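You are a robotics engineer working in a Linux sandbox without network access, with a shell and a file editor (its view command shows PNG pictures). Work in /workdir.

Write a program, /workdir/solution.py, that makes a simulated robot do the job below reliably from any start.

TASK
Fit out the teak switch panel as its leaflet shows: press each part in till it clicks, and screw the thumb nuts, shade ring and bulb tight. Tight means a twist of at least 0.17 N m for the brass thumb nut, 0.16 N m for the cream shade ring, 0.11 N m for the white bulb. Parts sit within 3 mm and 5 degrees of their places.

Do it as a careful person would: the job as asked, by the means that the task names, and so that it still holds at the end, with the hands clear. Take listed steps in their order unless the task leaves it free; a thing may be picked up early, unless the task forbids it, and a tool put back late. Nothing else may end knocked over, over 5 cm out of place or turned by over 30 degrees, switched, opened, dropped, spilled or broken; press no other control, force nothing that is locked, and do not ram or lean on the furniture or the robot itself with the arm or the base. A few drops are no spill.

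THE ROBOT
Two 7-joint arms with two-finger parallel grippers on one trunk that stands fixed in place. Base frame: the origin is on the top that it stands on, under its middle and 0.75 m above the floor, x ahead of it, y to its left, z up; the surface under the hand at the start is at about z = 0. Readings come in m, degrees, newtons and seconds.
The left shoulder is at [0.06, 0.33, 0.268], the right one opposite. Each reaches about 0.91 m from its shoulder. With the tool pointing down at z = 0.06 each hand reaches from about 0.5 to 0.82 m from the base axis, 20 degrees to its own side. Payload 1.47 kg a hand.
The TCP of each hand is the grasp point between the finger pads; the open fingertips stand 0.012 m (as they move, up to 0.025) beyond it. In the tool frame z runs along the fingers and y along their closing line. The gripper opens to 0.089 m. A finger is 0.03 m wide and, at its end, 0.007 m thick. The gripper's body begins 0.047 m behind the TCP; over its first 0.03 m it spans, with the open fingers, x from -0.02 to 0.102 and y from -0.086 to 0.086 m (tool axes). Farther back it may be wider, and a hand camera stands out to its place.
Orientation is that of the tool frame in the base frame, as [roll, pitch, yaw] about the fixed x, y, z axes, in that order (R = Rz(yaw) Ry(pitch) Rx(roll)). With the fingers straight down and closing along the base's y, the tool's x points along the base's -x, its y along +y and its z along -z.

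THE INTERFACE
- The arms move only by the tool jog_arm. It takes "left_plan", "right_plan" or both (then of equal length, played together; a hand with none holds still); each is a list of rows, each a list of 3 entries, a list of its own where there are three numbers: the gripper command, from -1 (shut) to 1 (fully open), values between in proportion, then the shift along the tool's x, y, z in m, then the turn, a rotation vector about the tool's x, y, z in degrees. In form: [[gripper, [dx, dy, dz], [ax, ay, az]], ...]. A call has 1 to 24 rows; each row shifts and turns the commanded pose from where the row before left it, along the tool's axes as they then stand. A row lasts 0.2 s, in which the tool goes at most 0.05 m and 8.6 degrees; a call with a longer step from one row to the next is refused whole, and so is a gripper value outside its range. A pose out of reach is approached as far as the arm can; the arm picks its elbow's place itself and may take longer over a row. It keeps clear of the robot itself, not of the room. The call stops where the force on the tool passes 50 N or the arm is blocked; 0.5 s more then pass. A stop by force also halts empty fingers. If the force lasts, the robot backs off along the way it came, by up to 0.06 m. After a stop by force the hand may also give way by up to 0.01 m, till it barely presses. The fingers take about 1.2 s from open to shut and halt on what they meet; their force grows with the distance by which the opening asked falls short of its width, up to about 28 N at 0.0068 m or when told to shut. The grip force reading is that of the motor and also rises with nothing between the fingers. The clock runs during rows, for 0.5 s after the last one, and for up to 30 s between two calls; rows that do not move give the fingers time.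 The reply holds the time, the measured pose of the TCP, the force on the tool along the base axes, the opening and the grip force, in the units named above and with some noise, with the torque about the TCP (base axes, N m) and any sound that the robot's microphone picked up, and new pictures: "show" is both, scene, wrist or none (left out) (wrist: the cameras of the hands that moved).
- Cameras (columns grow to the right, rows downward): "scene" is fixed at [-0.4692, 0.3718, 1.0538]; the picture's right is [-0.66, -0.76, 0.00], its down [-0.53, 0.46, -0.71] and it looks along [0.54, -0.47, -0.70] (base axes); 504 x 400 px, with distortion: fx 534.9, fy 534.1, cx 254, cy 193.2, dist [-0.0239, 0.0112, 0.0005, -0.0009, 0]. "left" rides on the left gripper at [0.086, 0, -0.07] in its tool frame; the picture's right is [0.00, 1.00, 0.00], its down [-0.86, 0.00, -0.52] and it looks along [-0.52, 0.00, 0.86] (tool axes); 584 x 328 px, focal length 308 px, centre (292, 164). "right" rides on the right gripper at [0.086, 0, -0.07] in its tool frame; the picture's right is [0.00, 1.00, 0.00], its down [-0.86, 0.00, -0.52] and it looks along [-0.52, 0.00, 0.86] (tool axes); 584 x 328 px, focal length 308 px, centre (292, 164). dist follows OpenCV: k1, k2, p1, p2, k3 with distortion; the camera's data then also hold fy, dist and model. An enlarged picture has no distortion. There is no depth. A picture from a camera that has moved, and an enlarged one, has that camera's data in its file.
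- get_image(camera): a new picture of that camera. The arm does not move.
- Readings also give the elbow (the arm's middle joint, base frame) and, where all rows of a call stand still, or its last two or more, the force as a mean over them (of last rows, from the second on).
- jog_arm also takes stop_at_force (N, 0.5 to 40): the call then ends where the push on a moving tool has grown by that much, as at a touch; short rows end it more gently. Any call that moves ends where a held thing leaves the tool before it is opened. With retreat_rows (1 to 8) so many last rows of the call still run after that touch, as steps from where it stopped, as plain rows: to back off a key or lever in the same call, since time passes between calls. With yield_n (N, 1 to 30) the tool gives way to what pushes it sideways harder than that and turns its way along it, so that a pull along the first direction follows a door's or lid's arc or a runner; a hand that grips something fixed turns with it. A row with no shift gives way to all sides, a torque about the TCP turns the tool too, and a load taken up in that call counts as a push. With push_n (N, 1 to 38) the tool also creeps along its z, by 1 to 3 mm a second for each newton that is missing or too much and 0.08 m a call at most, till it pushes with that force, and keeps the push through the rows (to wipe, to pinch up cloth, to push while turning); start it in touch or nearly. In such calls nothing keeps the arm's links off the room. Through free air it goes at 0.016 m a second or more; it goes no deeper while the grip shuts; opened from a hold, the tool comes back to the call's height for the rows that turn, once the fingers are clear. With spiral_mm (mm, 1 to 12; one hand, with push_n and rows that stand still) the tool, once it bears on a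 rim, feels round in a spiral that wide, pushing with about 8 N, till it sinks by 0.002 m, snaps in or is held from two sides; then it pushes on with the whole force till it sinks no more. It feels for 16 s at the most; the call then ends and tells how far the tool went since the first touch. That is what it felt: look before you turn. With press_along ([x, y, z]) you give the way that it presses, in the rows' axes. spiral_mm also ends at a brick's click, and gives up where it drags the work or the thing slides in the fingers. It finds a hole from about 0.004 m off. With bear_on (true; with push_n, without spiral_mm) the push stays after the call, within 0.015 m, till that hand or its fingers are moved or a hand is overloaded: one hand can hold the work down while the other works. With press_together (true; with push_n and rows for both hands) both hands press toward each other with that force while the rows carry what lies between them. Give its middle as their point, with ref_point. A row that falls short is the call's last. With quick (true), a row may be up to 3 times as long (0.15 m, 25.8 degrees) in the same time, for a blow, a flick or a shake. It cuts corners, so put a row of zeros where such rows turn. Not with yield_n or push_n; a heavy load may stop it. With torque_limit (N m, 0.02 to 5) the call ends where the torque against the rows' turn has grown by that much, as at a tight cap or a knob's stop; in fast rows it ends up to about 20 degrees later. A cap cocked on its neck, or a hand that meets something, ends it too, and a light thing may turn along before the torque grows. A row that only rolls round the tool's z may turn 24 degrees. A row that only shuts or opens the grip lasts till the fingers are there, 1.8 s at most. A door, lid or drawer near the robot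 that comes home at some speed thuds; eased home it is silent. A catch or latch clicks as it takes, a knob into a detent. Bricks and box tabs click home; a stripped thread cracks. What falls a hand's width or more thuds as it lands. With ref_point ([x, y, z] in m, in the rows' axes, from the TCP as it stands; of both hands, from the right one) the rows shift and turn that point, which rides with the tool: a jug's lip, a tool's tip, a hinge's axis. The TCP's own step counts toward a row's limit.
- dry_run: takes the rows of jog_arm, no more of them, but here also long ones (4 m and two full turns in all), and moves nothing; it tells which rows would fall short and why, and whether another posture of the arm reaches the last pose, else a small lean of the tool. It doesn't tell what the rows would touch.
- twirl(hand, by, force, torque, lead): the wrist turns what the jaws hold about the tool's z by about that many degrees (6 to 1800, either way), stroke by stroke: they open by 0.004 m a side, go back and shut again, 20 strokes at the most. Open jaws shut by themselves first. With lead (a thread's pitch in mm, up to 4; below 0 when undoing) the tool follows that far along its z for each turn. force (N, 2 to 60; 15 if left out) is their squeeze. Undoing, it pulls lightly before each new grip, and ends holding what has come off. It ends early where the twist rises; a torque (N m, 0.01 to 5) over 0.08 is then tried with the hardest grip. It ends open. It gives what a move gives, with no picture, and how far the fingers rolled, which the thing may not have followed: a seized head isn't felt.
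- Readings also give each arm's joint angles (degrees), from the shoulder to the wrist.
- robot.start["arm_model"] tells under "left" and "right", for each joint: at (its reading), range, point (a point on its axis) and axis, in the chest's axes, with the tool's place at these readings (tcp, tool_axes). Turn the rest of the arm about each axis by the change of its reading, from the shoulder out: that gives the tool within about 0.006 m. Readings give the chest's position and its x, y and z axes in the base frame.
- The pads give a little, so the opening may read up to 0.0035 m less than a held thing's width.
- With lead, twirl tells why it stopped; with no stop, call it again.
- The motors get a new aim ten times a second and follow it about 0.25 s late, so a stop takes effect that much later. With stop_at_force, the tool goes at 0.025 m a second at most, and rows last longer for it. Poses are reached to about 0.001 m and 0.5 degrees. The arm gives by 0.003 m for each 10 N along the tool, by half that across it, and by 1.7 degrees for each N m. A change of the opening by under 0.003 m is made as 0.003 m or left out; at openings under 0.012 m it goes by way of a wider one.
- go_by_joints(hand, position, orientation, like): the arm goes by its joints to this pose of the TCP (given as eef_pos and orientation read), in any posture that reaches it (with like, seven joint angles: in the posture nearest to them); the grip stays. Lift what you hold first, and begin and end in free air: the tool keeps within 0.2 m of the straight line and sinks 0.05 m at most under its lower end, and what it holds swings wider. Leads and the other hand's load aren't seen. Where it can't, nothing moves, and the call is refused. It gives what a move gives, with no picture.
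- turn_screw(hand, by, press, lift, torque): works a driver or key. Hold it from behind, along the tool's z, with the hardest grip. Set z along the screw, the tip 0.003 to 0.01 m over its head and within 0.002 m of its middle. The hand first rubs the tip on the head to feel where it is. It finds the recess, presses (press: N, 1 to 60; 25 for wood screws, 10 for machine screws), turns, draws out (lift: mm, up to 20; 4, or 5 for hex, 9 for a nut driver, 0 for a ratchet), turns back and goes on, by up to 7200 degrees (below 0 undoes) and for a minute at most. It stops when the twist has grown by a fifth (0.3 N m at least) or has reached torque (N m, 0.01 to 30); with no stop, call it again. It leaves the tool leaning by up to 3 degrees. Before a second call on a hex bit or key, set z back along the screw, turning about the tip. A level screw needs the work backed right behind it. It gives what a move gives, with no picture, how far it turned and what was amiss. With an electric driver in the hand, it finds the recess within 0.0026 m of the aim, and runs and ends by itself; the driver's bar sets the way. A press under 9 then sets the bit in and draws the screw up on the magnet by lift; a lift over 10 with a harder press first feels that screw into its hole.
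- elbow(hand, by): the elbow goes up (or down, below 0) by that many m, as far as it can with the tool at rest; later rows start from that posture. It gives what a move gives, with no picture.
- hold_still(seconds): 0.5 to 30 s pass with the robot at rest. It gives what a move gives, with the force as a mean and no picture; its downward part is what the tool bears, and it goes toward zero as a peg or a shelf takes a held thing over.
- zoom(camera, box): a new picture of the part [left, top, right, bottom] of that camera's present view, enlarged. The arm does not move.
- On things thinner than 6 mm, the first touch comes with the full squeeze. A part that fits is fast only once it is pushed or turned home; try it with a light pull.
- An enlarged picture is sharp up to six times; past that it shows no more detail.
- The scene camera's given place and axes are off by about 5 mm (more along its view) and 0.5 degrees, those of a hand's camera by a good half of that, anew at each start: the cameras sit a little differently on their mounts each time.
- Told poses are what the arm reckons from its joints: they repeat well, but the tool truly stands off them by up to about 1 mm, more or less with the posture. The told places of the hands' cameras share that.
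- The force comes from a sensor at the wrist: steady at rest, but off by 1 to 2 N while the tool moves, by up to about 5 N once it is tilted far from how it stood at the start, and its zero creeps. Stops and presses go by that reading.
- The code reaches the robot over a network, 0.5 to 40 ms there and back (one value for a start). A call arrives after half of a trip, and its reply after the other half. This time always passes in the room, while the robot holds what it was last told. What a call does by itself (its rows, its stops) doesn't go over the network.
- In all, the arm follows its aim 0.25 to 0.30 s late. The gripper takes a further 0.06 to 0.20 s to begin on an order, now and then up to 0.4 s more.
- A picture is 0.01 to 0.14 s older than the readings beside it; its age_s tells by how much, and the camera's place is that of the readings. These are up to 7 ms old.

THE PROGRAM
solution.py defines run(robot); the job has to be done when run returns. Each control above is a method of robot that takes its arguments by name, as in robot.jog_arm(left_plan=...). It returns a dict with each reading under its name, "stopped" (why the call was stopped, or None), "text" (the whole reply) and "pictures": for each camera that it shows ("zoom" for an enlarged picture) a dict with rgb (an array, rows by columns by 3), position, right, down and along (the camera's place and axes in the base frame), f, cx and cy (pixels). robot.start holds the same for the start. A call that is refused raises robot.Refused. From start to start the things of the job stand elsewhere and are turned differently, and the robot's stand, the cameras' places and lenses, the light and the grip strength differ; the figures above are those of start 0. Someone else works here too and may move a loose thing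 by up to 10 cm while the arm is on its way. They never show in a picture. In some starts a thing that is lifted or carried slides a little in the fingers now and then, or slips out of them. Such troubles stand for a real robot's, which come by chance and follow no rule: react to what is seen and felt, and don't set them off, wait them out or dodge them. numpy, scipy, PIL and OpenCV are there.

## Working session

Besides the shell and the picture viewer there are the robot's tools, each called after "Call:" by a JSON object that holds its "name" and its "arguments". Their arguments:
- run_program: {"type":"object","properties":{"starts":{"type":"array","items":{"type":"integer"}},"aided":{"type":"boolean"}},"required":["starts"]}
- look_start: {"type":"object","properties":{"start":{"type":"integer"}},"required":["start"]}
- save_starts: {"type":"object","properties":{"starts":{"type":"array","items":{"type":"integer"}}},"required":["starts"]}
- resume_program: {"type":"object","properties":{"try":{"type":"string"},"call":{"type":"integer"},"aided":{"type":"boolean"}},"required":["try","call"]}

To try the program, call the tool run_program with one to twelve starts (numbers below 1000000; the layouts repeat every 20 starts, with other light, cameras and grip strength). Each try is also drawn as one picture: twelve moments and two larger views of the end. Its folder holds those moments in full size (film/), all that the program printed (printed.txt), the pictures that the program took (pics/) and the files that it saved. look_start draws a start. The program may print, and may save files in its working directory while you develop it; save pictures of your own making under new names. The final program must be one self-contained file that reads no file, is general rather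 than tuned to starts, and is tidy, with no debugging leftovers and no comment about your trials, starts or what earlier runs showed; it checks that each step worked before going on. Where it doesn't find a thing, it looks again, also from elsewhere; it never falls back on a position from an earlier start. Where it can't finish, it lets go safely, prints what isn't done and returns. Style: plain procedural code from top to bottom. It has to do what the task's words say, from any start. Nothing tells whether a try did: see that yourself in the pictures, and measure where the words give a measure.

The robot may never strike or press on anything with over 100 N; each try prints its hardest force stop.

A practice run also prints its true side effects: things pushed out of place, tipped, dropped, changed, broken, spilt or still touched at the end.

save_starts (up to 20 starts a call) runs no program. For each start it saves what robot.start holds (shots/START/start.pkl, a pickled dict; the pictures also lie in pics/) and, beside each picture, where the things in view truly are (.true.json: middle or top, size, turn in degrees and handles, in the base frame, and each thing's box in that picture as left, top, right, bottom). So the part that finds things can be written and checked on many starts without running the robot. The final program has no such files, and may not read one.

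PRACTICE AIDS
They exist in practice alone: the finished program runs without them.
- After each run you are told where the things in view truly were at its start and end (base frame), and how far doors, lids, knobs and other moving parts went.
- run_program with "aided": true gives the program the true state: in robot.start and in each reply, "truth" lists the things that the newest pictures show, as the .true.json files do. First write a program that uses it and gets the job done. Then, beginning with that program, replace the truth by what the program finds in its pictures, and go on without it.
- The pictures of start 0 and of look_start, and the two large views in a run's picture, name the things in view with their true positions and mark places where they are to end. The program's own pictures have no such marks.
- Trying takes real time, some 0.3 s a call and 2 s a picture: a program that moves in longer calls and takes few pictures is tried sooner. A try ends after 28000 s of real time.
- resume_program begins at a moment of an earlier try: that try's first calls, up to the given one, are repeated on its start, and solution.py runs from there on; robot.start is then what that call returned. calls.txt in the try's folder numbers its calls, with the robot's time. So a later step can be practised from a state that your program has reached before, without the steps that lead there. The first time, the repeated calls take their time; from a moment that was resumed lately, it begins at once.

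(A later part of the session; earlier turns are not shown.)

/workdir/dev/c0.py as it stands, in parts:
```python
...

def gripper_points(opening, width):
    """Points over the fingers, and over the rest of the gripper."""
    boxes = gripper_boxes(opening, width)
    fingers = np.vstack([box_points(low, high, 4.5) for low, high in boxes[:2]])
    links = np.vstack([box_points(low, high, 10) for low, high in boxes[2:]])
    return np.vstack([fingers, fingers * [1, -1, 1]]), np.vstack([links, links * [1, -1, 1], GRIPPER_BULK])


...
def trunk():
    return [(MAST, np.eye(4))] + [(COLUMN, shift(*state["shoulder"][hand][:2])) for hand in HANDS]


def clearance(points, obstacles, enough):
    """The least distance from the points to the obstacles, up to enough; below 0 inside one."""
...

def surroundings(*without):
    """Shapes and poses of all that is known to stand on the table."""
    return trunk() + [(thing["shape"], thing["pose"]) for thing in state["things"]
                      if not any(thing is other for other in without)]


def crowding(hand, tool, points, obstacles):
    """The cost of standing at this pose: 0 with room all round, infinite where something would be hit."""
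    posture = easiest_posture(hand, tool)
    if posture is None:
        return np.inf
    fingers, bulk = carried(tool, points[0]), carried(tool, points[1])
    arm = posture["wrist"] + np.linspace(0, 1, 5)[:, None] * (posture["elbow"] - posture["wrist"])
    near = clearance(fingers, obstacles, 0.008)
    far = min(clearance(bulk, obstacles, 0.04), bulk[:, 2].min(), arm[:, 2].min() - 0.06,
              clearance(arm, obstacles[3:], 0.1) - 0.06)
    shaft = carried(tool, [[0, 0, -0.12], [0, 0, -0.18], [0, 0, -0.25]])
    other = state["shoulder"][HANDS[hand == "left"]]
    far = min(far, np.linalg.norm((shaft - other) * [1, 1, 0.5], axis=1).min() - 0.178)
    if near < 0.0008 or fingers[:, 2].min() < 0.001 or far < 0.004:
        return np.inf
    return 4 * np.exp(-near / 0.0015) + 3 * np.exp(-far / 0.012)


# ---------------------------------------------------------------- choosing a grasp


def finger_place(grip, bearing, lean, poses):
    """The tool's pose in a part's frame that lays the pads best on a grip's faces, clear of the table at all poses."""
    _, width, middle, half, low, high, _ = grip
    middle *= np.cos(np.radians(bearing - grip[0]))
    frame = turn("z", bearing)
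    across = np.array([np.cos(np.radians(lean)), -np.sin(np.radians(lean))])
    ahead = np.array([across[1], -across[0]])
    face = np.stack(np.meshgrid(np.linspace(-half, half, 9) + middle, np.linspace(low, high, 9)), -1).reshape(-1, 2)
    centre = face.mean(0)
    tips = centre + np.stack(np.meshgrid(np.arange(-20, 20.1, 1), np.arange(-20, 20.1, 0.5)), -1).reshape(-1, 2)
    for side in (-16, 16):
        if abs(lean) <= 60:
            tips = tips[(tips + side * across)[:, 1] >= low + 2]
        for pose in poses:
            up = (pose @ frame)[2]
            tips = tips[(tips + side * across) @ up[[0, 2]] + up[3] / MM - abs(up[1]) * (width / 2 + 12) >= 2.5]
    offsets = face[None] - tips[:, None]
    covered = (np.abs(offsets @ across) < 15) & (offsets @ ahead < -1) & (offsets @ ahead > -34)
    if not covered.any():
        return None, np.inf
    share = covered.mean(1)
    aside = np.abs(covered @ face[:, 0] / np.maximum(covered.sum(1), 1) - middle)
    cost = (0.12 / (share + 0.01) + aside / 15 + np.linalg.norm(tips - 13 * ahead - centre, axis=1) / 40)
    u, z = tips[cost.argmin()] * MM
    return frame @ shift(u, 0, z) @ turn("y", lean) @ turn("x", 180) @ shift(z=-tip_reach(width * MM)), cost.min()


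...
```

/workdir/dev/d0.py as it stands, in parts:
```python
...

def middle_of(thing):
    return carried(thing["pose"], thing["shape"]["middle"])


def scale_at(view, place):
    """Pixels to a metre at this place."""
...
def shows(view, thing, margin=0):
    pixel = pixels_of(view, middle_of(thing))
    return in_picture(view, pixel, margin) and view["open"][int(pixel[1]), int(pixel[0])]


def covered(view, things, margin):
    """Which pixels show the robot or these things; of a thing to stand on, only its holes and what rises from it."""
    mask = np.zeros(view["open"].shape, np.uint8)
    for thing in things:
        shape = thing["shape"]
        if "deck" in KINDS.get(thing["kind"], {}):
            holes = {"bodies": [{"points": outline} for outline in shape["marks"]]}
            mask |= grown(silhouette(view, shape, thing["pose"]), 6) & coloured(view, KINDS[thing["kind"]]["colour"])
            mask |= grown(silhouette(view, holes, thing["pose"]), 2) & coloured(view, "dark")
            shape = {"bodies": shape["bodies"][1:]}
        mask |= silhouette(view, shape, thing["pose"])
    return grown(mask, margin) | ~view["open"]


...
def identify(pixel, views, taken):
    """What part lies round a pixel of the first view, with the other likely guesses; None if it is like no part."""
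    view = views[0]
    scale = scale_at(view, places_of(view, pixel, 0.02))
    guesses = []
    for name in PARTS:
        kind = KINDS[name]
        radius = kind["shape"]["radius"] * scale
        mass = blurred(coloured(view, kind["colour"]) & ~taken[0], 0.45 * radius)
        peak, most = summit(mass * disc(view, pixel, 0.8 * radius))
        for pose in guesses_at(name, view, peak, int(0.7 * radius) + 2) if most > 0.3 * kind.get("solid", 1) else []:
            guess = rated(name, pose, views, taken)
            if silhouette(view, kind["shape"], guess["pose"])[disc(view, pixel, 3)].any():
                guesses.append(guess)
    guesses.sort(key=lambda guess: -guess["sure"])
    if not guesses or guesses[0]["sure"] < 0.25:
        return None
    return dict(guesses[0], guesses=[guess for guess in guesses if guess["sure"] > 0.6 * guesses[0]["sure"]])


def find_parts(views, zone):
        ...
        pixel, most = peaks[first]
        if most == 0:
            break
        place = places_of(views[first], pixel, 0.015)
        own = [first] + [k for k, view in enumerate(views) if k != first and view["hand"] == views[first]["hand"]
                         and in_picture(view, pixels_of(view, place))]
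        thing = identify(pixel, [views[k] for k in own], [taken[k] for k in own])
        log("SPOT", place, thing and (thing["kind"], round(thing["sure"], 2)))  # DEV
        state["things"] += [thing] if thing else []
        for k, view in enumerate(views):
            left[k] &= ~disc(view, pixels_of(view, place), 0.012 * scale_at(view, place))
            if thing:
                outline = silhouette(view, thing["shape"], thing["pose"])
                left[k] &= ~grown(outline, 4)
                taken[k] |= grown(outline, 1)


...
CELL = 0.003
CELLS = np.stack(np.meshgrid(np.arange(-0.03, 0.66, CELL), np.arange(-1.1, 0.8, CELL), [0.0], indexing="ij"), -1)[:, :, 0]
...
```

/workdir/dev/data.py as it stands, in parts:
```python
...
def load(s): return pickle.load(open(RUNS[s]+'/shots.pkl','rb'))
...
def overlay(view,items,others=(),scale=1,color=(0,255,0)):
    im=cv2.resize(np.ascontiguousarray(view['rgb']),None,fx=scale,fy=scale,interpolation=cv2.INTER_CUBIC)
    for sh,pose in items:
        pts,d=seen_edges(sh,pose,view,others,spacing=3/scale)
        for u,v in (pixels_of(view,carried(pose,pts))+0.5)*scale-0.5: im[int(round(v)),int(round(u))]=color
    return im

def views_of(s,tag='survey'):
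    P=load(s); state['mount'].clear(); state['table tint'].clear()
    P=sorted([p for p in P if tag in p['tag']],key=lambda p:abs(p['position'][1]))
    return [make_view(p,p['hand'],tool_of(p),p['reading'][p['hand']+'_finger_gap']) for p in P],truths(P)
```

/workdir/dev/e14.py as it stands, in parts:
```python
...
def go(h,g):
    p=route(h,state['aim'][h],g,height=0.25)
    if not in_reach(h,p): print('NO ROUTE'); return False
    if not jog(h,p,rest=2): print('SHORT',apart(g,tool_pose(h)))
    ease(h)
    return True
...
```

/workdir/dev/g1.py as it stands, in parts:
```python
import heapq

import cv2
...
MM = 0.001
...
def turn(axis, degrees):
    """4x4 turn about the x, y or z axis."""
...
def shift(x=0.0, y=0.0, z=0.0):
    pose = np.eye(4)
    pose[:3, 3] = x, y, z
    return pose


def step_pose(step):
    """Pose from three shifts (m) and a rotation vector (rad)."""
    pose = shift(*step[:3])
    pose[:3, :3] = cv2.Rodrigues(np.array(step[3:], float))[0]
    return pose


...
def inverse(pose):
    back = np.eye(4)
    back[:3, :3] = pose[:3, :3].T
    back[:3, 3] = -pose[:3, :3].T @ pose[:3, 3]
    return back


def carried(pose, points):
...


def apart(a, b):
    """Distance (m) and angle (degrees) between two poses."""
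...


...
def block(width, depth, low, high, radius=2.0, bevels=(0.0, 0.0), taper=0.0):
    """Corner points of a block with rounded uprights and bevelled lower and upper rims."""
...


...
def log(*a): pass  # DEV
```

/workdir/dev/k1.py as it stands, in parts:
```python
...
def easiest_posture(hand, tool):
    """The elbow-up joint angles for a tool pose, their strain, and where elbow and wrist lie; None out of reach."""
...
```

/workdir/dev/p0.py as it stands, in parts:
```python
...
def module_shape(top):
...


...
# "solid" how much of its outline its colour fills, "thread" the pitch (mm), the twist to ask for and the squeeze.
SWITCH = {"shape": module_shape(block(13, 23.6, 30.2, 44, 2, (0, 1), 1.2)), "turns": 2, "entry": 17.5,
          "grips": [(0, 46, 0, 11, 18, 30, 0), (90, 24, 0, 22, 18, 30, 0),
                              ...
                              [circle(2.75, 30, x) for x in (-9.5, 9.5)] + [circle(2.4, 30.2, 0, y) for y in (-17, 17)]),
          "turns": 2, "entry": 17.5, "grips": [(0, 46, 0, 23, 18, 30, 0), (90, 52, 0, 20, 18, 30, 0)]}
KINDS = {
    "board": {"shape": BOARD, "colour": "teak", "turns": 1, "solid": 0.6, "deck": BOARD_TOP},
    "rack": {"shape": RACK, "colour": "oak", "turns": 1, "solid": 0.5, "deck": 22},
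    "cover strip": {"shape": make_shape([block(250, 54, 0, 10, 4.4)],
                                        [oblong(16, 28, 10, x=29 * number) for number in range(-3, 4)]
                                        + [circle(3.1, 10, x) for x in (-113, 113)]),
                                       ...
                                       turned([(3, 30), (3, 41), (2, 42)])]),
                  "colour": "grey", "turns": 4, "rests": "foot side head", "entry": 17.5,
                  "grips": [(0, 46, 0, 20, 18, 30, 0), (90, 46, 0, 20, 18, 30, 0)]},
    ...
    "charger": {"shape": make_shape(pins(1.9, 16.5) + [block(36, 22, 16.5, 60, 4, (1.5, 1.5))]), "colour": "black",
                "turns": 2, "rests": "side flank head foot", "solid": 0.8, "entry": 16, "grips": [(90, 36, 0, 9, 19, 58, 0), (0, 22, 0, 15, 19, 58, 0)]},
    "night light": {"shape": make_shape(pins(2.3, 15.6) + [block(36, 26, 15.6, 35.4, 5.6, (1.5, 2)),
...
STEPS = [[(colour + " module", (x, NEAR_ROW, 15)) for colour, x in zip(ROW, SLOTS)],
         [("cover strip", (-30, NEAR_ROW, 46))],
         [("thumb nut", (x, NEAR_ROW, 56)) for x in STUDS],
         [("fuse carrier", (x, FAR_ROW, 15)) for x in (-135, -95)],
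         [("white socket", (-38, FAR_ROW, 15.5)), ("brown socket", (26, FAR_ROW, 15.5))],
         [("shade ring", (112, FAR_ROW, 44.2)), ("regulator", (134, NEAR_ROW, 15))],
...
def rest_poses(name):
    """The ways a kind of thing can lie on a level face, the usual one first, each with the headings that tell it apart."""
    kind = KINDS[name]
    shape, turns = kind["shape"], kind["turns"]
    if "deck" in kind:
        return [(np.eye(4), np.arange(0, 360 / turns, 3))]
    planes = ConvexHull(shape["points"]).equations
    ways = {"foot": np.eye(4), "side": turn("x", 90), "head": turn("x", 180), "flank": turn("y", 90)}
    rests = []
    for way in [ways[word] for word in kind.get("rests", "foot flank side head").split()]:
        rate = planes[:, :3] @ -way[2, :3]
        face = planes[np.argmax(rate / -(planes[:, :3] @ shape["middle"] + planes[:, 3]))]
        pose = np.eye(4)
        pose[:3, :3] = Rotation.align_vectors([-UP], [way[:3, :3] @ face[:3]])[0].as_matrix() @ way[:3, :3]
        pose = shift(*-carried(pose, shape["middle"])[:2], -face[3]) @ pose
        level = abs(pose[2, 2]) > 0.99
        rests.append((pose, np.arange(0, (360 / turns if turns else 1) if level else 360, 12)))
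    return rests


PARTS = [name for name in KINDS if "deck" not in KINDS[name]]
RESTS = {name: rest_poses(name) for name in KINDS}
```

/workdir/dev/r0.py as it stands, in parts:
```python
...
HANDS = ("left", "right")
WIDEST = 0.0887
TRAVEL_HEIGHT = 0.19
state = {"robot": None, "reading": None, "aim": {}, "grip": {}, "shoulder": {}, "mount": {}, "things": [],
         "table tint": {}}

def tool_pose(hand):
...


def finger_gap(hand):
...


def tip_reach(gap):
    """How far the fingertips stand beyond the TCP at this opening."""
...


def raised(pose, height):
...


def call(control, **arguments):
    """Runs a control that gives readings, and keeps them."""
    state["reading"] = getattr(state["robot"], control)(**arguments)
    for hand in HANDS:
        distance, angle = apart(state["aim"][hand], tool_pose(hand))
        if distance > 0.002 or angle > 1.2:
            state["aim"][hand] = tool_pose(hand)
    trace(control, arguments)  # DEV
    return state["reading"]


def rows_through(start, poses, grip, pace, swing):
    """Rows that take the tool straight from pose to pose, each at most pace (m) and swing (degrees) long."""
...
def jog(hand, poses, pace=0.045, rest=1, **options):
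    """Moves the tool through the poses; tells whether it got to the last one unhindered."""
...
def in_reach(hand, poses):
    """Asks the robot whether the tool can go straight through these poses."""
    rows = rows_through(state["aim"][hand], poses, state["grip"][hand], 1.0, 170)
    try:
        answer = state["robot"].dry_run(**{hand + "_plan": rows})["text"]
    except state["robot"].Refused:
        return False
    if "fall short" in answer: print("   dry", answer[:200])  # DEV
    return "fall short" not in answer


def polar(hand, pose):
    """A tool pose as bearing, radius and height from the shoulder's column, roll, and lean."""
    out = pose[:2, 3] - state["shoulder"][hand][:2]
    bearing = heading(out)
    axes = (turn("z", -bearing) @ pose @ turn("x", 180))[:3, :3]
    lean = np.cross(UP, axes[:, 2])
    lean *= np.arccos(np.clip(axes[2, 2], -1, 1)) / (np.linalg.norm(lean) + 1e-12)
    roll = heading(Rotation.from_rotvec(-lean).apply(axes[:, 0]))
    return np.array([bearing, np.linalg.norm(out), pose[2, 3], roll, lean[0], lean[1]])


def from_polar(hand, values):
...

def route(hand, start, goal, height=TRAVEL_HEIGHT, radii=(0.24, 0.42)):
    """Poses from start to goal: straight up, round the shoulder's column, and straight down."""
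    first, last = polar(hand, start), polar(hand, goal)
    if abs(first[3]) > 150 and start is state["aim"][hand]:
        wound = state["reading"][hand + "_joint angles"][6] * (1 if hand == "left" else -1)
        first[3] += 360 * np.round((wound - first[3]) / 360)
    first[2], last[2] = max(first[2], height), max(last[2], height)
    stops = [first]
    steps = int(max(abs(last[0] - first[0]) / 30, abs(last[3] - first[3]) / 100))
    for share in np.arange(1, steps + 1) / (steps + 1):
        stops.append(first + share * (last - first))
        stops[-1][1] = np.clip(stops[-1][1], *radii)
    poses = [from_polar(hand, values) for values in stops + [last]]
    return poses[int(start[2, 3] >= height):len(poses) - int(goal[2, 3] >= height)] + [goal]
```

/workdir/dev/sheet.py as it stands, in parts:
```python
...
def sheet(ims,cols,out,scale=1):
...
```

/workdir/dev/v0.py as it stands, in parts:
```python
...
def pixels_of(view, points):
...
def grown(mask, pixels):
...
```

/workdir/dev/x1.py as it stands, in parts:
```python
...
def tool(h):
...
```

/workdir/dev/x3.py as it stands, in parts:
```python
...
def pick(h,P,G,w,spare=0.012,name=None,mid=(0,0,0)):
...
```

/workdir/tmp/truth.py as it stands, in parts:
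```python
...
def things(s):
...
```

```bash
cd /workdir/dev; cp c0.py c0_old.py; python3 - <<'E'
s=open('p0.py').read()
s=s.replace('SWITCH = {"shape": module_shape(block(13, 23.6, 30.2, 44, 2, (0, 1), 1.2)), "turns": 2, "entry": 17.5,','SWITCH = {"shape": module_shape(block(13, 23.6, 30.2, 44, 2, (0, 1), 1.2)), "turns": 2, "entry": 17.5,')
s=s.replace('"foot flank side head"','"foot flank side"')
s=s.replace('"turns": 2, "entry": 17.5, "grips": [(0, 46, 0, 23','"turns": 2, "rests": "foot flank side head", "entry": 17.5,\n          "grips": [(0, 46, 0, 23')
s=s.replace('"turns": 4, "rests": "foot side head",','"turns": 4, "rests": "foot side",').replace('"side flank head foot"','"side flank head"')
open('p0.py','w').write(s)
s=open('d0.py').read()
s=s.replace('int(0.7 * radius) + 2','int(0.9 * radius)')
s=s.replace('if "deck" in KINDS.get(thing["kind"], {}):\n            holes','if thing["kind"] in state["decks"]:\n            holes')
s=s.replace('if "deck" in KINDS.get(thing["kind"], {}):\n            if np.all','if thing["kind"] in state["decks"]:\n            if np.all')
s=s.replace('''        state["things"] += [thing] if thing else []
''','''        if thing and all(np.linalg.norm(middle_of(thing) - middle_of(other)) > 0.017 for other in loose_parts()):
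            state["things"].append(thing)
''')
s=s.replace('''def middle_of(thing):
    return carried(thing["pose"], thing["shape"]["middle"])


''','')
open('d0.py','w').write(s)
s=open('r0.py').read()
s=s.replace('''state = {"robot": None, "reading": None, "aim": {}, "grip": {}, "shoulder": {}, "mount": {}, "things": [],
         "table tint": {}}''','''SHOULDER = {"left": np.array([0.06, 0.33, 0.268]), "right": np.array([0.06, -0.33, 0.268])}
state = {"aim": {}, "grip": {}, "told mount": {}, "mount": {}, "table tint": {}, "things": [], "held": None,
         "decks": ["rack", "cover strip"], "busy": "right", "calibrated": [], "clicks": 0}


class Setback(Exception):
    """Something didn't go as meant; the step is tried again from a fresh look."""''')
s=s.replace('''    state["reading"] = getattr(state["robot"], control)(**arguments)
''','''    state["reading"] = getattr(state["robot"], control)(**arguments)
    state["clicks"] += any(line.startswith("heard") and ("snap" in line or "click" in line)
                           for line in state["reading"]["text"].splitlines())
''')
s=s.replace('TRAVEL_HEIGHT = 0.19\n','').replace('height=TRAVEL_HEIGHT, radii=(0.24, 0.42)','height, radii')
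s=s.replace('print("   dry", answer[:200])','log("   dry", answer[:200])')
open('r0.py','w').write(s)
E
sed -i 's/state\["shoulder"\]/SHOULDER/g' r0.py k1.py c0.py; sed -i '/state\[.shoulder.\]/d' data.py
python3 - <<'E'
s=open('/workdir/dev/c0.py').read()
s=s.replace('''def gripper_points(opening, width):''','''@functools.lru_cache(maxsize=None)
def gripper_points(opening, width):''')
i=s.index('def surroundings')
s=s[:i]+'''def surroundings(*without):
    """Shapes and poses of all that is known to stand on the table."""
    return trunk() + [(thing["shape"], thing["pose"]) for thing in state["things"]
                      if not any(thing is other for other in without)]


def middle_of(thing):
    return carried(thing["pose"], thing["shape"]["middle"])


def the(name):
    return next((thing for thing in state["things"] if thing["kind"] == name), None)


def loose_parts():
    return [thing for thing in state["things"] if thing["kind"] in PARTS and "seat" not in thing]


def forget(things):
    state["things"] = [thing for thing in state["things"] if not any(thing is other for other in things)]


def skin(shape):
    """Points over a shape, close enough together to tell its distance from other things."""
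    if "skin" not in shape:
        runs = [np.linspace(start, end, 2 + int(np.linalg.norm(end - start) / 0.008)) for start, end in shape["edges"][:, :2]]
        shape["skin"] = np.unique(np.vstack(runs).round(3), axis=0)
    return shape["skin"]


def gap_between(one, other):
    return min(clearance(carried(a["pose"], skin(a["shape"])), [(b["shape"], b["pose"])], 0.05)
               for a, b in ((one, other), (other, one)))


def crowding(hand, tool, points, obstacles):
    """The cost of standing at this pose: 0 with room all round, infinite where something would be hit."""
    posture = easiest_posture(hand, tool)
    if posture is None:
        return np.inf
    fingers, bulk = carried(tool, points[0]), carried(tool, points[1])
    arm = posture["wrist"] + np.linspace(0, 1, 5)[:, None] * (posture["elbow"] - posture["wrist"])
    near = clearance(fingers, obstacles, 0.008)
    far = min(clearance(bulk, obstacles, 0.04), bulk[:, 2].min(), arm[:, 2].min() - 0.06,
              clearance(arm, obstacles[3:], 0.1) - 0.06)
    shaft = carried(tool, [[0, 0, -0.12], [0, 0, -0.18], [0, 0, -0.25]])
    far = min(far, np.linalg.norm((shaft - SHOULDER[other_hand(hand)]) * [1, 1, 0.5], axis=1).min() - 0.178)
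    if near < 0.0008 or fingers[:, 2].min() < 0.001 or far < 0.004:
        return np.inf
    return 4 * np.exp(-near / 0.0015) + 3 * np.exp(-far / 0.012)


def other_hand(hand):
    return HANDS[hand == "left"]


def open_route(hand, start, goal, points, obstacles, lowest=0.0):
    """The lowest route on which these points of the gripper and its load keep clear; None if there is none."""
    for height in [height for height in (0.11, 0.14, 0.18, 0.23, 0.28, 0.34) if height >= lowest]:
        for radii in ((0.24, 0.42), (0.2, 0.28), (0.33, 0.4)):
            poses = route(hand, start, goal, height, radii)
            rising = int(start[2, 3] < height)
            pose = ([start] + poses)[rising]
            for _, along, about in rows_through(pose, poses[rising:], 0, 0.02, 8):
                pose = pose @ step_pose(np.r_[along, np.radians(about)])
                wanted = min(0.015, 0.001 + 0.3 * min(np.linalg.norm(pose[:2, 3] - end[:2, 3]) for end in (start, goal)))
                if clearance(carried(pose, points), obstacles, wanted) < wanted:
                    break
            else:
                yield poses


def travel(hand, goal, lowest=0.0):
    """Takes the tool, and what it holds, over all that stands on the table to a pose in free air."""
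    opening = round((state["grip"][hand] + 1) / 2 * WIDEST, 3) if state["grip"][hand] > -1 else round(finger_gap(hand), 3)
    points = np.vstack(gripper_points(opening, opening))
    held = state["held"]
    if held and held["hand"] == hand:
        points = np.vstack([points, carried(inverse(held["hold"]), skin(held["thing"]["shape"]))])
    for last in (False, True):
        for poses in itertools.islice(open_route(hand, state["aim"][hand], goal, points, surroundings(), lowest), 7):
            if in_reach(hand, poses):
                if not jog(hand, poses):
                    raise Setback("the arm was stopped on its way")
                return
        if last or not straighten(hand):
            raise Setback("there is no way for the arm")


def station(hand, bearing, radius, height, roll=0):
    return from_polar(hand, (bearing, radius, height, roll, 0, 0))


def straighten(hand):
    """Brings the arm into its easiest posture, high up where nothing is near. Tells whether it went."""
    bearing = np.clip(polar(hand, state["aim"][hand])[0], -80, 80)
    rest = station(hand, bearing, 0.27, 0.36)
    poses = route(hand, state["aim"][hand], rest, 0.3, (0.24, 0.42))
    while poses and not in_reach(hand, poses):
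        poses.pop()
    if poses:
        jog(hand, poses)
    if tool_pose(hand)[2, 3] < 0.22:
        return False
    try:
        call("go_by_joints", hand=hand, position=rest[:3, 3].tolist(), like=easiest_posture(hand, rest)["joints"].tolist(),
             orientation=Rotation.from_matrix(rest[:3, :3]).as_euler("xyz", degrees=True).tolist())
    except state["robot"].Refused:
        return False
    return True


def park(hand):
    side = 1 if hand == "left" else -1
    goal = station(hand, 74 * side, 0.36, 0.28, 16 * side)
    if apart(goal, tool_pose(hand))[0] > 0.02:
        travel(hand, goal, 0.23)


def use(hand):
    """Gets one hand ready for work, with the other out of its way."""
    park(other_hand(hand))
    state["busy"] = hand
    posture = easiest_posture(hand, tool_pose(hand))
    if posture and abs(posture["joints"][2] - state["reading"][hand + "_joint angles"][2]) > 35:
        straighten(hand)


# ---------------------------------------------------------------- choosing a grasp

LEANS = (0, -12, 12, -22, 22, -32, 32, -40, 40, -45, 45, -50, 50, -55, 55)
BACK = 0.075


def cheapest_first(entries, *tests):
    """Yields the entries, cheapest first. Each test adds to an entry's cost, and is only made when it matters."""
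    queue = [(entry["cost"], number, 0, entry) for number, entry in enumerate(entries)]
    heapq.heapify(queue)
    while queue:
        cost, number, done, entry = heapq.heappop(queue)
        if done == len(tests):
            yield dict(entry, cost=cost)
        else:
            cost += tests[done](entry)
            if np.isfinite(cost):
                heapq.heappush(queue, (cost, number, done + 1, entry))


def remembering(function):
    """A function of a hand, a pose and some sizes that works each answer out only once."""
    answers = {}

    def answer(hand, pose, *sizes):
        key = (hand, (pose.round(4) + 0.0).tobytes(), *sizes)
        if key not in answers:
            answers[key] = function(hand, pose, *sizes)
        return answers[key]
    return answer


@remembering
def strain_at(hand, tool):
    posture = easiest_posture(hand, tool)
    return np.inf if posture is None else posture["strain"]


def finger_place(grip, bearing, lean, poses):
    """The tool's pose in a part's frame that lays the pads best on a grip's faces, clear of the table at all poses."""
    _, width, middle, half, low, high, narrow = grip
    middle *= np.cos(np.radians(bearing - grip[0]))
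    frame = turn("z", bearing)
    across = np.array([np.cos(np.radians(lean)), -np.sin(np.radians(lean))])
    ahead = np.array([across[1], -across[0]])
    face = np.stack(np.meshgrid(np.linspace(-half, half, 7) + middle, np.linspace(low, high, 9)), -1).reshape(-1, 2)
    centre = face.mean(0)
    tips = centre + np.stack(np.meshgrid(np.arange(-20, 20.1, 2), np.arange(-20, 20.1, 1)), -1).reshape(-1, 2)
    for side in (-16, 16):
        if narrow or across[0] > 0.5:
            tips = tips[(tips + side * across)[:, 1] >= low + 2]
        for pose in poses:
            up = (pose @ frame)[2]
            tips = tips[(tips + side * across) @ up[[0, 2]] + up[3] / MM - abs(up[1]) * (width / 2 + 12) >= 2.5]
    offsets = face[None] - tips[:, None]
    covered = (np.abs(offsets @ across) < 15) & (offsets @ ahead < -1) & (offsets @ ahead > -34)
    if not covered.any():
        return None, np.inf
    aside = np.abs(covered @ face[:, 0] / np.maximum(covered.sum(1), 1) - middle)
    cost = 0.12 / (covered.mean(1) + 0.01) + aside / 15 + np.linalg.norm(tips - 13 * ahead - centre, axis=1) / 40
    u, z = tips[cost.argmin()] * MM
    return frame @ shift(u, 0, z) @ turn("y", lean) @ turn("x", 180) @ shift(z=-tip_reach(width * MM)), cost.min()


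def slant(tool):
    return np.degrees(np.arccos(np.clip(-tool[2, 2], -1, 1)))


def askew_pose(pose, degrees):
    """A pose turned about the upright through its own place."""
    return shift(*pose[:3, 3]) @ turn("z", degrees) @ shift(*-pose[:3, 3]) @ pose


def pick_pose(pose, grasp):
    return askew_pose(pose, grasp["askew"]) @ grasp["hold"]


def grasps(name, pose, landing, hands, steepest=56, askews=(0,)):
    """Ways to hold a part that lies at this pose, so that it can also be set down as landing shows. An askew grasp
    turns the part as the fingers shut."""
    kind = KINDS[name]
    floors = {0.0} | {other["pose"][2, 3] + KINDS[other["kind"]]["deck"] * MM for other in state["things"]
                      if "deck" in KINDS.get(other["kind"], {}) and other["kind"] != name
                      and clearance(carried(pose, kind["shape"]["points"]), [(other["shape"], other["pose"])], 1) < 0.02}
    found = []
    for grip in kind["grips"]:
        for bearing in grip[0] + np.arange(0, 360, 180 if kind["turns"] else 30):
            up, up_later = (pose @ turn("z", bearing))[2], (landing @ turn("z", bearing))[2]
            if max(abs(up[1]), abs(up_later[1])) > 0.4:
                continue
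            for lean, floor in itertools.product(np.degrees(np.arctan2(up_later[0], up_later[2])) + LEANS, floors):
                axes = turn("z", bearing) @ turn("y", lean) @ turn("x", 180)
                if slant(pose @ axes) > 56 or slant(landing @ axes) > steepest:
                    continue
                held, cost = finger_place(grip, bearing, lean, [raised(pose, -floor), landing])
                cost += grip[6] + (slant(landing @ axes) / 30) ** 2 + (slant(pose @ axes) / 60) ** 2
                found += [{"hand": hand, "hold": held, "width": grip[1] * MM, "askew": askew,
                           "cost": cost + abs(askew) / 8 + 0.8 * (hand != state["busy"])}
                          for hand in hands for askew in (askews if kind["turns"] else [0]) if np.isfinite(cost)]
    return found


def picking(pose, obstacles):
    """Two tests for grasps of a part at this pose: the arm's strain, and the room for the opened fingers."""
    @remembering
    def room(hand, tool, width, span):
        if not np.isfinite(strain_at(hand, tool @ shift(z=-BACK))):
            return np.inf, 0
        return min((crowding(hand, tool, gripper_points(span + spare, width), obstacles) + 0.003 / spare, span + spare)
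                   for spare in (0.016, 0.011, 0.007))

    def roomy(grasp):
        span = round(grasp["width"] + 0.04 * abs(np.sin(np.radians(grasp["askew"]))), 4)
        cost, grasp["opening"] = room(grasp["hand"], pick_pose(pose, grasp), grasp["width"], span)
        return cost
    return (lambda grasp: 0.6 * strain_at(grasp["hand"], pick_pose(pose, grasp))), roomy


def placing(obstacles):
    """Two tests for grasps with a goal: the arm's strain there, and the room for the fingers to let go."""
    room = remembering(lambda hand, tool, width: crowding(hand, tool, gripper_points(width + 0.008, width), obstacles))
    return (lambda plan: strain_at(plan["hand"], plan["goal"] @ plan["hold"]),
            lambda plan: room(plan["hand"], plan["goal"] @ plan["hold"], plan["width"]))


def alike_turns(name):
    """The turns about its own z after which a part looks the same."""
    return [turn("z", angle) for angle in np.arange(0, 360, 360 / (KINDS[name]["turns"] or 12))]


def seat_grasps(name, pose, seat):
    """Each grasp of a part at this pose with each way to turn it into its seat."""
    steepest = 1 if "thread" in KINDS[name] else 56
    return [dict(grasp, goal=seat @ alike, seating=True) for alike in alike_turns(name)
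            for grasp in grasps(name, pose, seat, state["calibrated"], steepest)]


def direct_plans(thing, seat, unheeded=()):
    """Ways to take a part straight to its seat, best first."""
    reach, room = picking(thing["pose"], surroundings(*unheeded))
    reach_later, room_later = placing(surroundings(thing, *unheeded))
    return cheapest_first(seat_grasps(thing["kind"], thing["pose"], seat), reach, reach_later, room, room_later)


def best_of_each_hand(entries, count, *tests):
    return [entry for hand in HANDS for entry in
            itertools.islice(cheapest_first([entry for entry in entries if entry["hand"] == hand], *tests), count)]


def landings(thing):
    """The ways to set a part down on the table: as it lies, or nearer to upright."""
    poses = [rest @ alike for rest, _ in RESTS[thing["kind"]] for alike in alike_turns(thing["kind"])]
    poses = list({(pose[2, :3].round(2) + 0.0).tobytes(): pose for pose in reversed(poses)}.values())
    same = max(poses, key=lambda pose: pose[2, :3] @ thing["pose"][2, :3])
    return [same] + [pose for pose in poses if pose[2, 2] > same[2, 2] + 0.4]


def ferry_plans(thing, seat, spots, unheeded=()):
    """Ways to set a part down on a free spot from where it can go to its seat (or anywhere, with no seat), best first."""
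    name, others = thing["kind"], surroundings(thing, *unheeded)
    plans = []
    for landing in landings(thing):
        choices = grasps(name, thing["pose"], landing, HANDS, askews=(0, -15, 15, -30, 30))
        picks = best_of_each_hand(choices, 5, *picking(thing["pose"], surroundings(*unheeded)))
        onward = None if seat is None else best_of_each_hand(seat_grasps(name, landing, seat), 6, *placing(others))
        for (spot, cost), angle in itertools.product(spots if onward != [] else [], range(0, 360, 30)):
            goal = shift(*spot) @ turn("z", angle) @ landing
            plans += [dict(pick, goal=goal, onward=onward, seating=False, cost=pick["cost"] + cost - 4 * landing[2, 2]
                           + min((later["cost"] for later in onward or []), default=0)) for pick in picks]
    ways_on = {}

    def way_on(plan):
        key = plan["goal"].tobytes()
        if plan["onward"] and key not in ways_on:
            best = next(cheapest_first(plan["onward"], *picking(plan["goal"], others)), {"cost": np.inf})
            ways_on[key] = best["cost"] - min(later["cost"] for later in plan["onward"])
        return ways_on.get(key, 0)
    return cheapest_first(plans, *placing(others), way_on)
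'''
s=s.replace('covered = (np.abs','touched = (np.abs').replace('covered.any()','touched.any()').replace('covered @ face','touched @ face').replace('covered.sum(1)','touched.sum(1)').replace('covered.mean(1)','touched.mean(1)')
s=s.replace('''    return [dict(grasp, goal=seat @ alike, seating=True) for alike in alike_turns(name)
            for grasp in grasps(name, pose, seat, state["calibrated"], steepest)]''','''    return [dict(grasp, goal=seat @ alike, seating=True)
            for grasp in grasps(name, pose, seat, state["calibrated"], steepest) for alike in alike_turns(name)]''')
open('/workdir/dev/c0.py','w').write(s)
s=open('/workdir/dev/g1.py').read()
s=s.replace('import heapq\n','import functools\nimport heapq\nimport itertools\n')
open('/workdir/dev/g1.py','w').write(s)
E
cat >> d0.py <<'E'


def footprint(thing):
    """The table's cells under a thing."""
    corners = (carried(thing["pose"], thing["shape"]["points"])[:, 1::-1] - CELLS[0, 0, 1::-1]) / CELL
    return cv2.fillConvexPoly(np.zeros(CELLS.shape[:2], np.uint8), cv2.convexHull(corners.round().astype(np.int32)), 1) > 0


def near_cells(place, radius):
    return np.linalg.norm(CELLS[..., :2] - place[:2], axis=2) < radius


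def free_spots(thing, towards):
    """Places on bare table, well apart, where a part could be set down, each with a cost."""
    free = state["bare"] & state["top"] & (CELLS[..., 0] > 0.1) & (CELLS[..., 0] < 0.56)
    free = grown(grown(free, 1), -1)
    for other in state["things"]:
        free &= ~footprint(other) if other is not thing else True
    room = cv2.distanceTransform(np.pad(free, 1).astype(np.uint8), cv2.DIST_L2, 3)[1:-1, 1:-1] * CELL
    room -= thing["shape"]["radius"]
    awkward = np.min([np.abs(np.linalg.norm(CELLS[..., :2] - SHOULDER[hand][:2], axis=2) - 0.36) for hand in HANDS], 0)
    cost = 3 * np.exp(-room / 0.025) + (awkward / 0.15) ** 2 + 2 * np.linalg.norm(CELLS[..., :2] - towards[:2], axis=2)
    cost[room < 0.008] = np.inf
    spots = []
    while len(spots) < 12 and np.isfinite(cost.min()):
        cell = np.unravel_index(cost.argmin(), cost.shape)
        spots.append((CELLS[cell], cost[cell]))
        cost[near_cells(CELLS[cell], 0.08)] = np.inf
    return spots
E
cat > t10.py <<'E'
from data import *
from d0 import *
import time,collections
def fmt(p,th): return f"{p['hand'][0]} c{p['cost']:.0f} w{p['width']*1000:.0f} s{slant(pick_pose(th['pose'],p)):.0f}/{slant(p['goal']@p['hold']):.0f}"+(f" a{p['askew']}" if p['askew'] else '')
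for s in eval(sys.argv[1]):
    K,S,F,bare,top=pickle.load(open(f'/workdir/tmp/found{s}.pkl','rb'))
    for t in K+F: t['shape']=KINDS[t['kind']]['shape']
    F=[t for t in F if abs(middle_of(t)[1]-K[0]['pose'][1,3])<0.62]
    for t in F:
        if t['pose'][2,2]<-0.5 or (t['kind'].endswith('module') and t['pose'][2,2]<0.5):
            g=[g for g in t['guesses'] if g['pose'][2,2]>0.9 and g['kind']==t['kind']]
            if g: t['pose']=g[0]['pose']
    F.sort(key=lambda t:-t['sure']+max(0,abs(middle_of(t)[1]-K[0]['pose'][1,3])-0.47)*5)
    F=[t for i,t in enumerate(F) if all(np.linalg.norm(middle_of(t)-middle_of(u))>0.017 for u in F[:i])]
    state.update(things=K+S+F,bare=bare,top=top,busy='right',calibrated=['right']+['left']*int(K[0]['pose'][1,3]>-0.4))
    B=K[0]['pose']; out=[]; T0=time.time()
    for name,p in [x for st in STEPS for x in st]:
        th=next((t for t in state['things'] if t['kind']==name and 'seat' not in t),None)
        if th is None: out.append('no '+name); continue
        seat=B@shift(*np.array(p)*MM); t0=time.time()
        if name=='cover strip':
            for o in loose_parts():
                if gap_between(o,th)<0.003:
                    pl=next(ferry_plans(o,None,free_spots(o,middle_of(o))),None)
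                    out.append('clear '+o['kind']+' '+(fmt(pl,o) if pl else 'FAIL'))
                    if pl: o['pose']=pl['goal']
        pl=next(direct_plans(th,seat),None)
        r=min(np.linalg.norm(middle_of(th)[:2]-SHOULDER[h][:2]) for h in HANDS)
        if pl is None:
            pl=next(ferry_plans(th,seat,free_spots(th,seat[:3,3])),None)
            if pl: out.append(f"ferry {name} r{r:.2f} {fmt(pl,th)} {time.time()-t0:.0f}s")
            else:
                pl=next(direct_plans(th,seat,[o for o in loose_parts() if o is not th]),None)
                out.append(f"{'BLOCKED' if pl else 'FAIL'} {name} r{r:.2f} {middle_of(th)[:2].round(2)} {time.time()-t0:.0f}s")
        elif pl['cost']>9: out.append(f"hard {name} r{r:.2f} {fmt(pl,th)}")
        if pl: state['busy']=pl['hand']
        th['pose']=seat; th['seat']=1
    print(s,B[:2,3].round(2),f'{time.time()-T0:.0f}s',' | '.join(out),flush=True)
E
sed -i 's/^    B=dict(K\[0\],kind=.clutter.)/    B=K[0]/' t6.py
export OMP_NUM_THREADS=1; python3 t6.py '[2]'; (timeout 500 python3 t10.py 'sorted(RUNS)[:10]' > /tmp/a.txt 2>&1 & timeout 500 python3 t10.py 'sorted(RUNS)[10:20]' > /tmp/b.txt 2>&1; wait); cat /tmp/a.txt /tmp/b.txt | cut -c1-520 | tail -40
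```

```text
== 2 34s edge -0.479 [(0.48, 0.45), (0.492, 0.294)]
   MISSING {'shade ring': 1}
0 [ 0.28 -0.35] 24s ferry charger r0.35 r c8 w36 s12/12 5s
1 [ 0.26 -0.02] 29s ferry shade ring r0.11 r c1 w54 s22/22 5s | ferry charger r0.46 r c9 w36 s12/12 9s
2 [ 0.27 -0.25] 25s no shade ring
3 [ 0.28 -0.45] 20s ferry thumb nut r0.15 r c1 w24 s22/22 4s | ferry charger r0.42 r c8 w36 s12/12 4s
4 [ 0.27 -0.02] 67s ferry red module r0.09 l c5 w24 s32/32 11s | FAIL cover strip r0.49 [ 0.44 -0.02] 32s | ferry night light r0.42 r c17 w36 s40/40 10s
5 [ 0.28 -0.35] 23s 
6 [ 0.26 -0.24] 24s 
7 [ 0.28 -0.25] 51s FAIL cover strip r0.39 [ 0.44 -0.24] 25s | ferry charger r0.37 r c7 w36 s0/0 6s
8 [ 0.29 -0.1 ] 72s clear night light l c-1 w36 s0/0 | FAIL cover strip r0.45 [ 0.43 -0.07] 41s | ferry shade ring r0.10 r c2 w54 s32/32 7s | ferry bulb r0.13 r c0 w46 s22/22 5s
9 [ 0.3  -0.55] 27s ferry fuse carrier r0.19 r c3 w52 s12/12 a15 13s
10 [ 0.29 -0.26] 21s clear charger r c5 w36 s0/0
11 [ 0.26 -0.35] 27s ferry charger r0.56 r c7 w36 s0/0 4s
12 [ 0.28 -0.12] 26s clear charger r c6 w36 s12/12 | ferry thumb nut r0.15 r c-0 w24 s22/22 3s | ferry bulb r0.15 r c-0 w46 s12/12 3s
13 [ 0.29 -0.22] 39s FAIL cover strip r0.38 [ 0.43 -0.22] 23s | ferry thumb nut r0.17 l c-1 w24 s12/12 3s
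14 [ 0.28 -0.15] 28s clear night light l c-1 w36 s12/12 | ferry charger r0.47 r c8 w36 s0/0 10s
15 [ 0.28 -0.3 ] 18s clear night light r c-1 w26 s0/0
16 [ 0.28 -0.26] 35s ferry thumb nut r0.63 l c3 w24 s12/12 8s | FAIL charger r0.39 [ 0.36 -0.57] 4s
17 [ 0.3  -0.38] 39s FAIL cover strip r0.39 [ 0.45 -0.35] 20s | FAIL charger r0.45 [ 0.45 -0.54] 4s
18 [ 0.3  -0.25] 68s clear night light FAIL | FAIL cover strip r0.39 [ 0.44 -0.3 ] 40s | FAIL night light r0.42 [ 0.48 -0.38] 6s
19 [ 0.28 -0.35] 32s ferry charger r0.14 r c10 w36 s22/22 8s
```

```bash
cd /workdir/dev; cat > t7.py <<'E'
from data import *
from d0 import *
ims=[]
for s,x,y in eval(sys.argv[1]):
    V,T=views_of(s); K,S,F,bare,top=pickle.load(open(f'/workdir/tmp/found{s}.pkl','rb'))
    p=np.array([x,y,0.015])
    for v in sorted(V,key=lambda v:np.linalg.norm(v['camera'][:2,3]-p[:2]))[:2]:
        u=pixels_of(v,p)
        ims.append(cv2.getRectSubPix(overlay(v,[(t['shape'],t['pose']) for t in F+K+S],scale=3),(400,400),tuple((u*3).tolist())))
sheet(ims,4,'/workdir/tmp/sheet.png')
E
OMP_NUM_THREADS=1 python3 t7.py '[(16,.36,-.57),(17,.45,-.54),(4,.44,-.1),(14,.44,-.2),(10,.44,-.36),(12,.44,-.24)]';  OMP_NUM_THREADS=1 python3 t9.py 2 .56,-.33
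```

```text
  views [('r', -0.4), ('r', -0.62)] [118.  29.]
   [('shade ring', [0.55, -0.578, 0.008], 1.0, -1, 0.79, 0.79)]
SPOT [ 0.528 -0.57   0.015] ('shade ring', np.float64(0.79))
```

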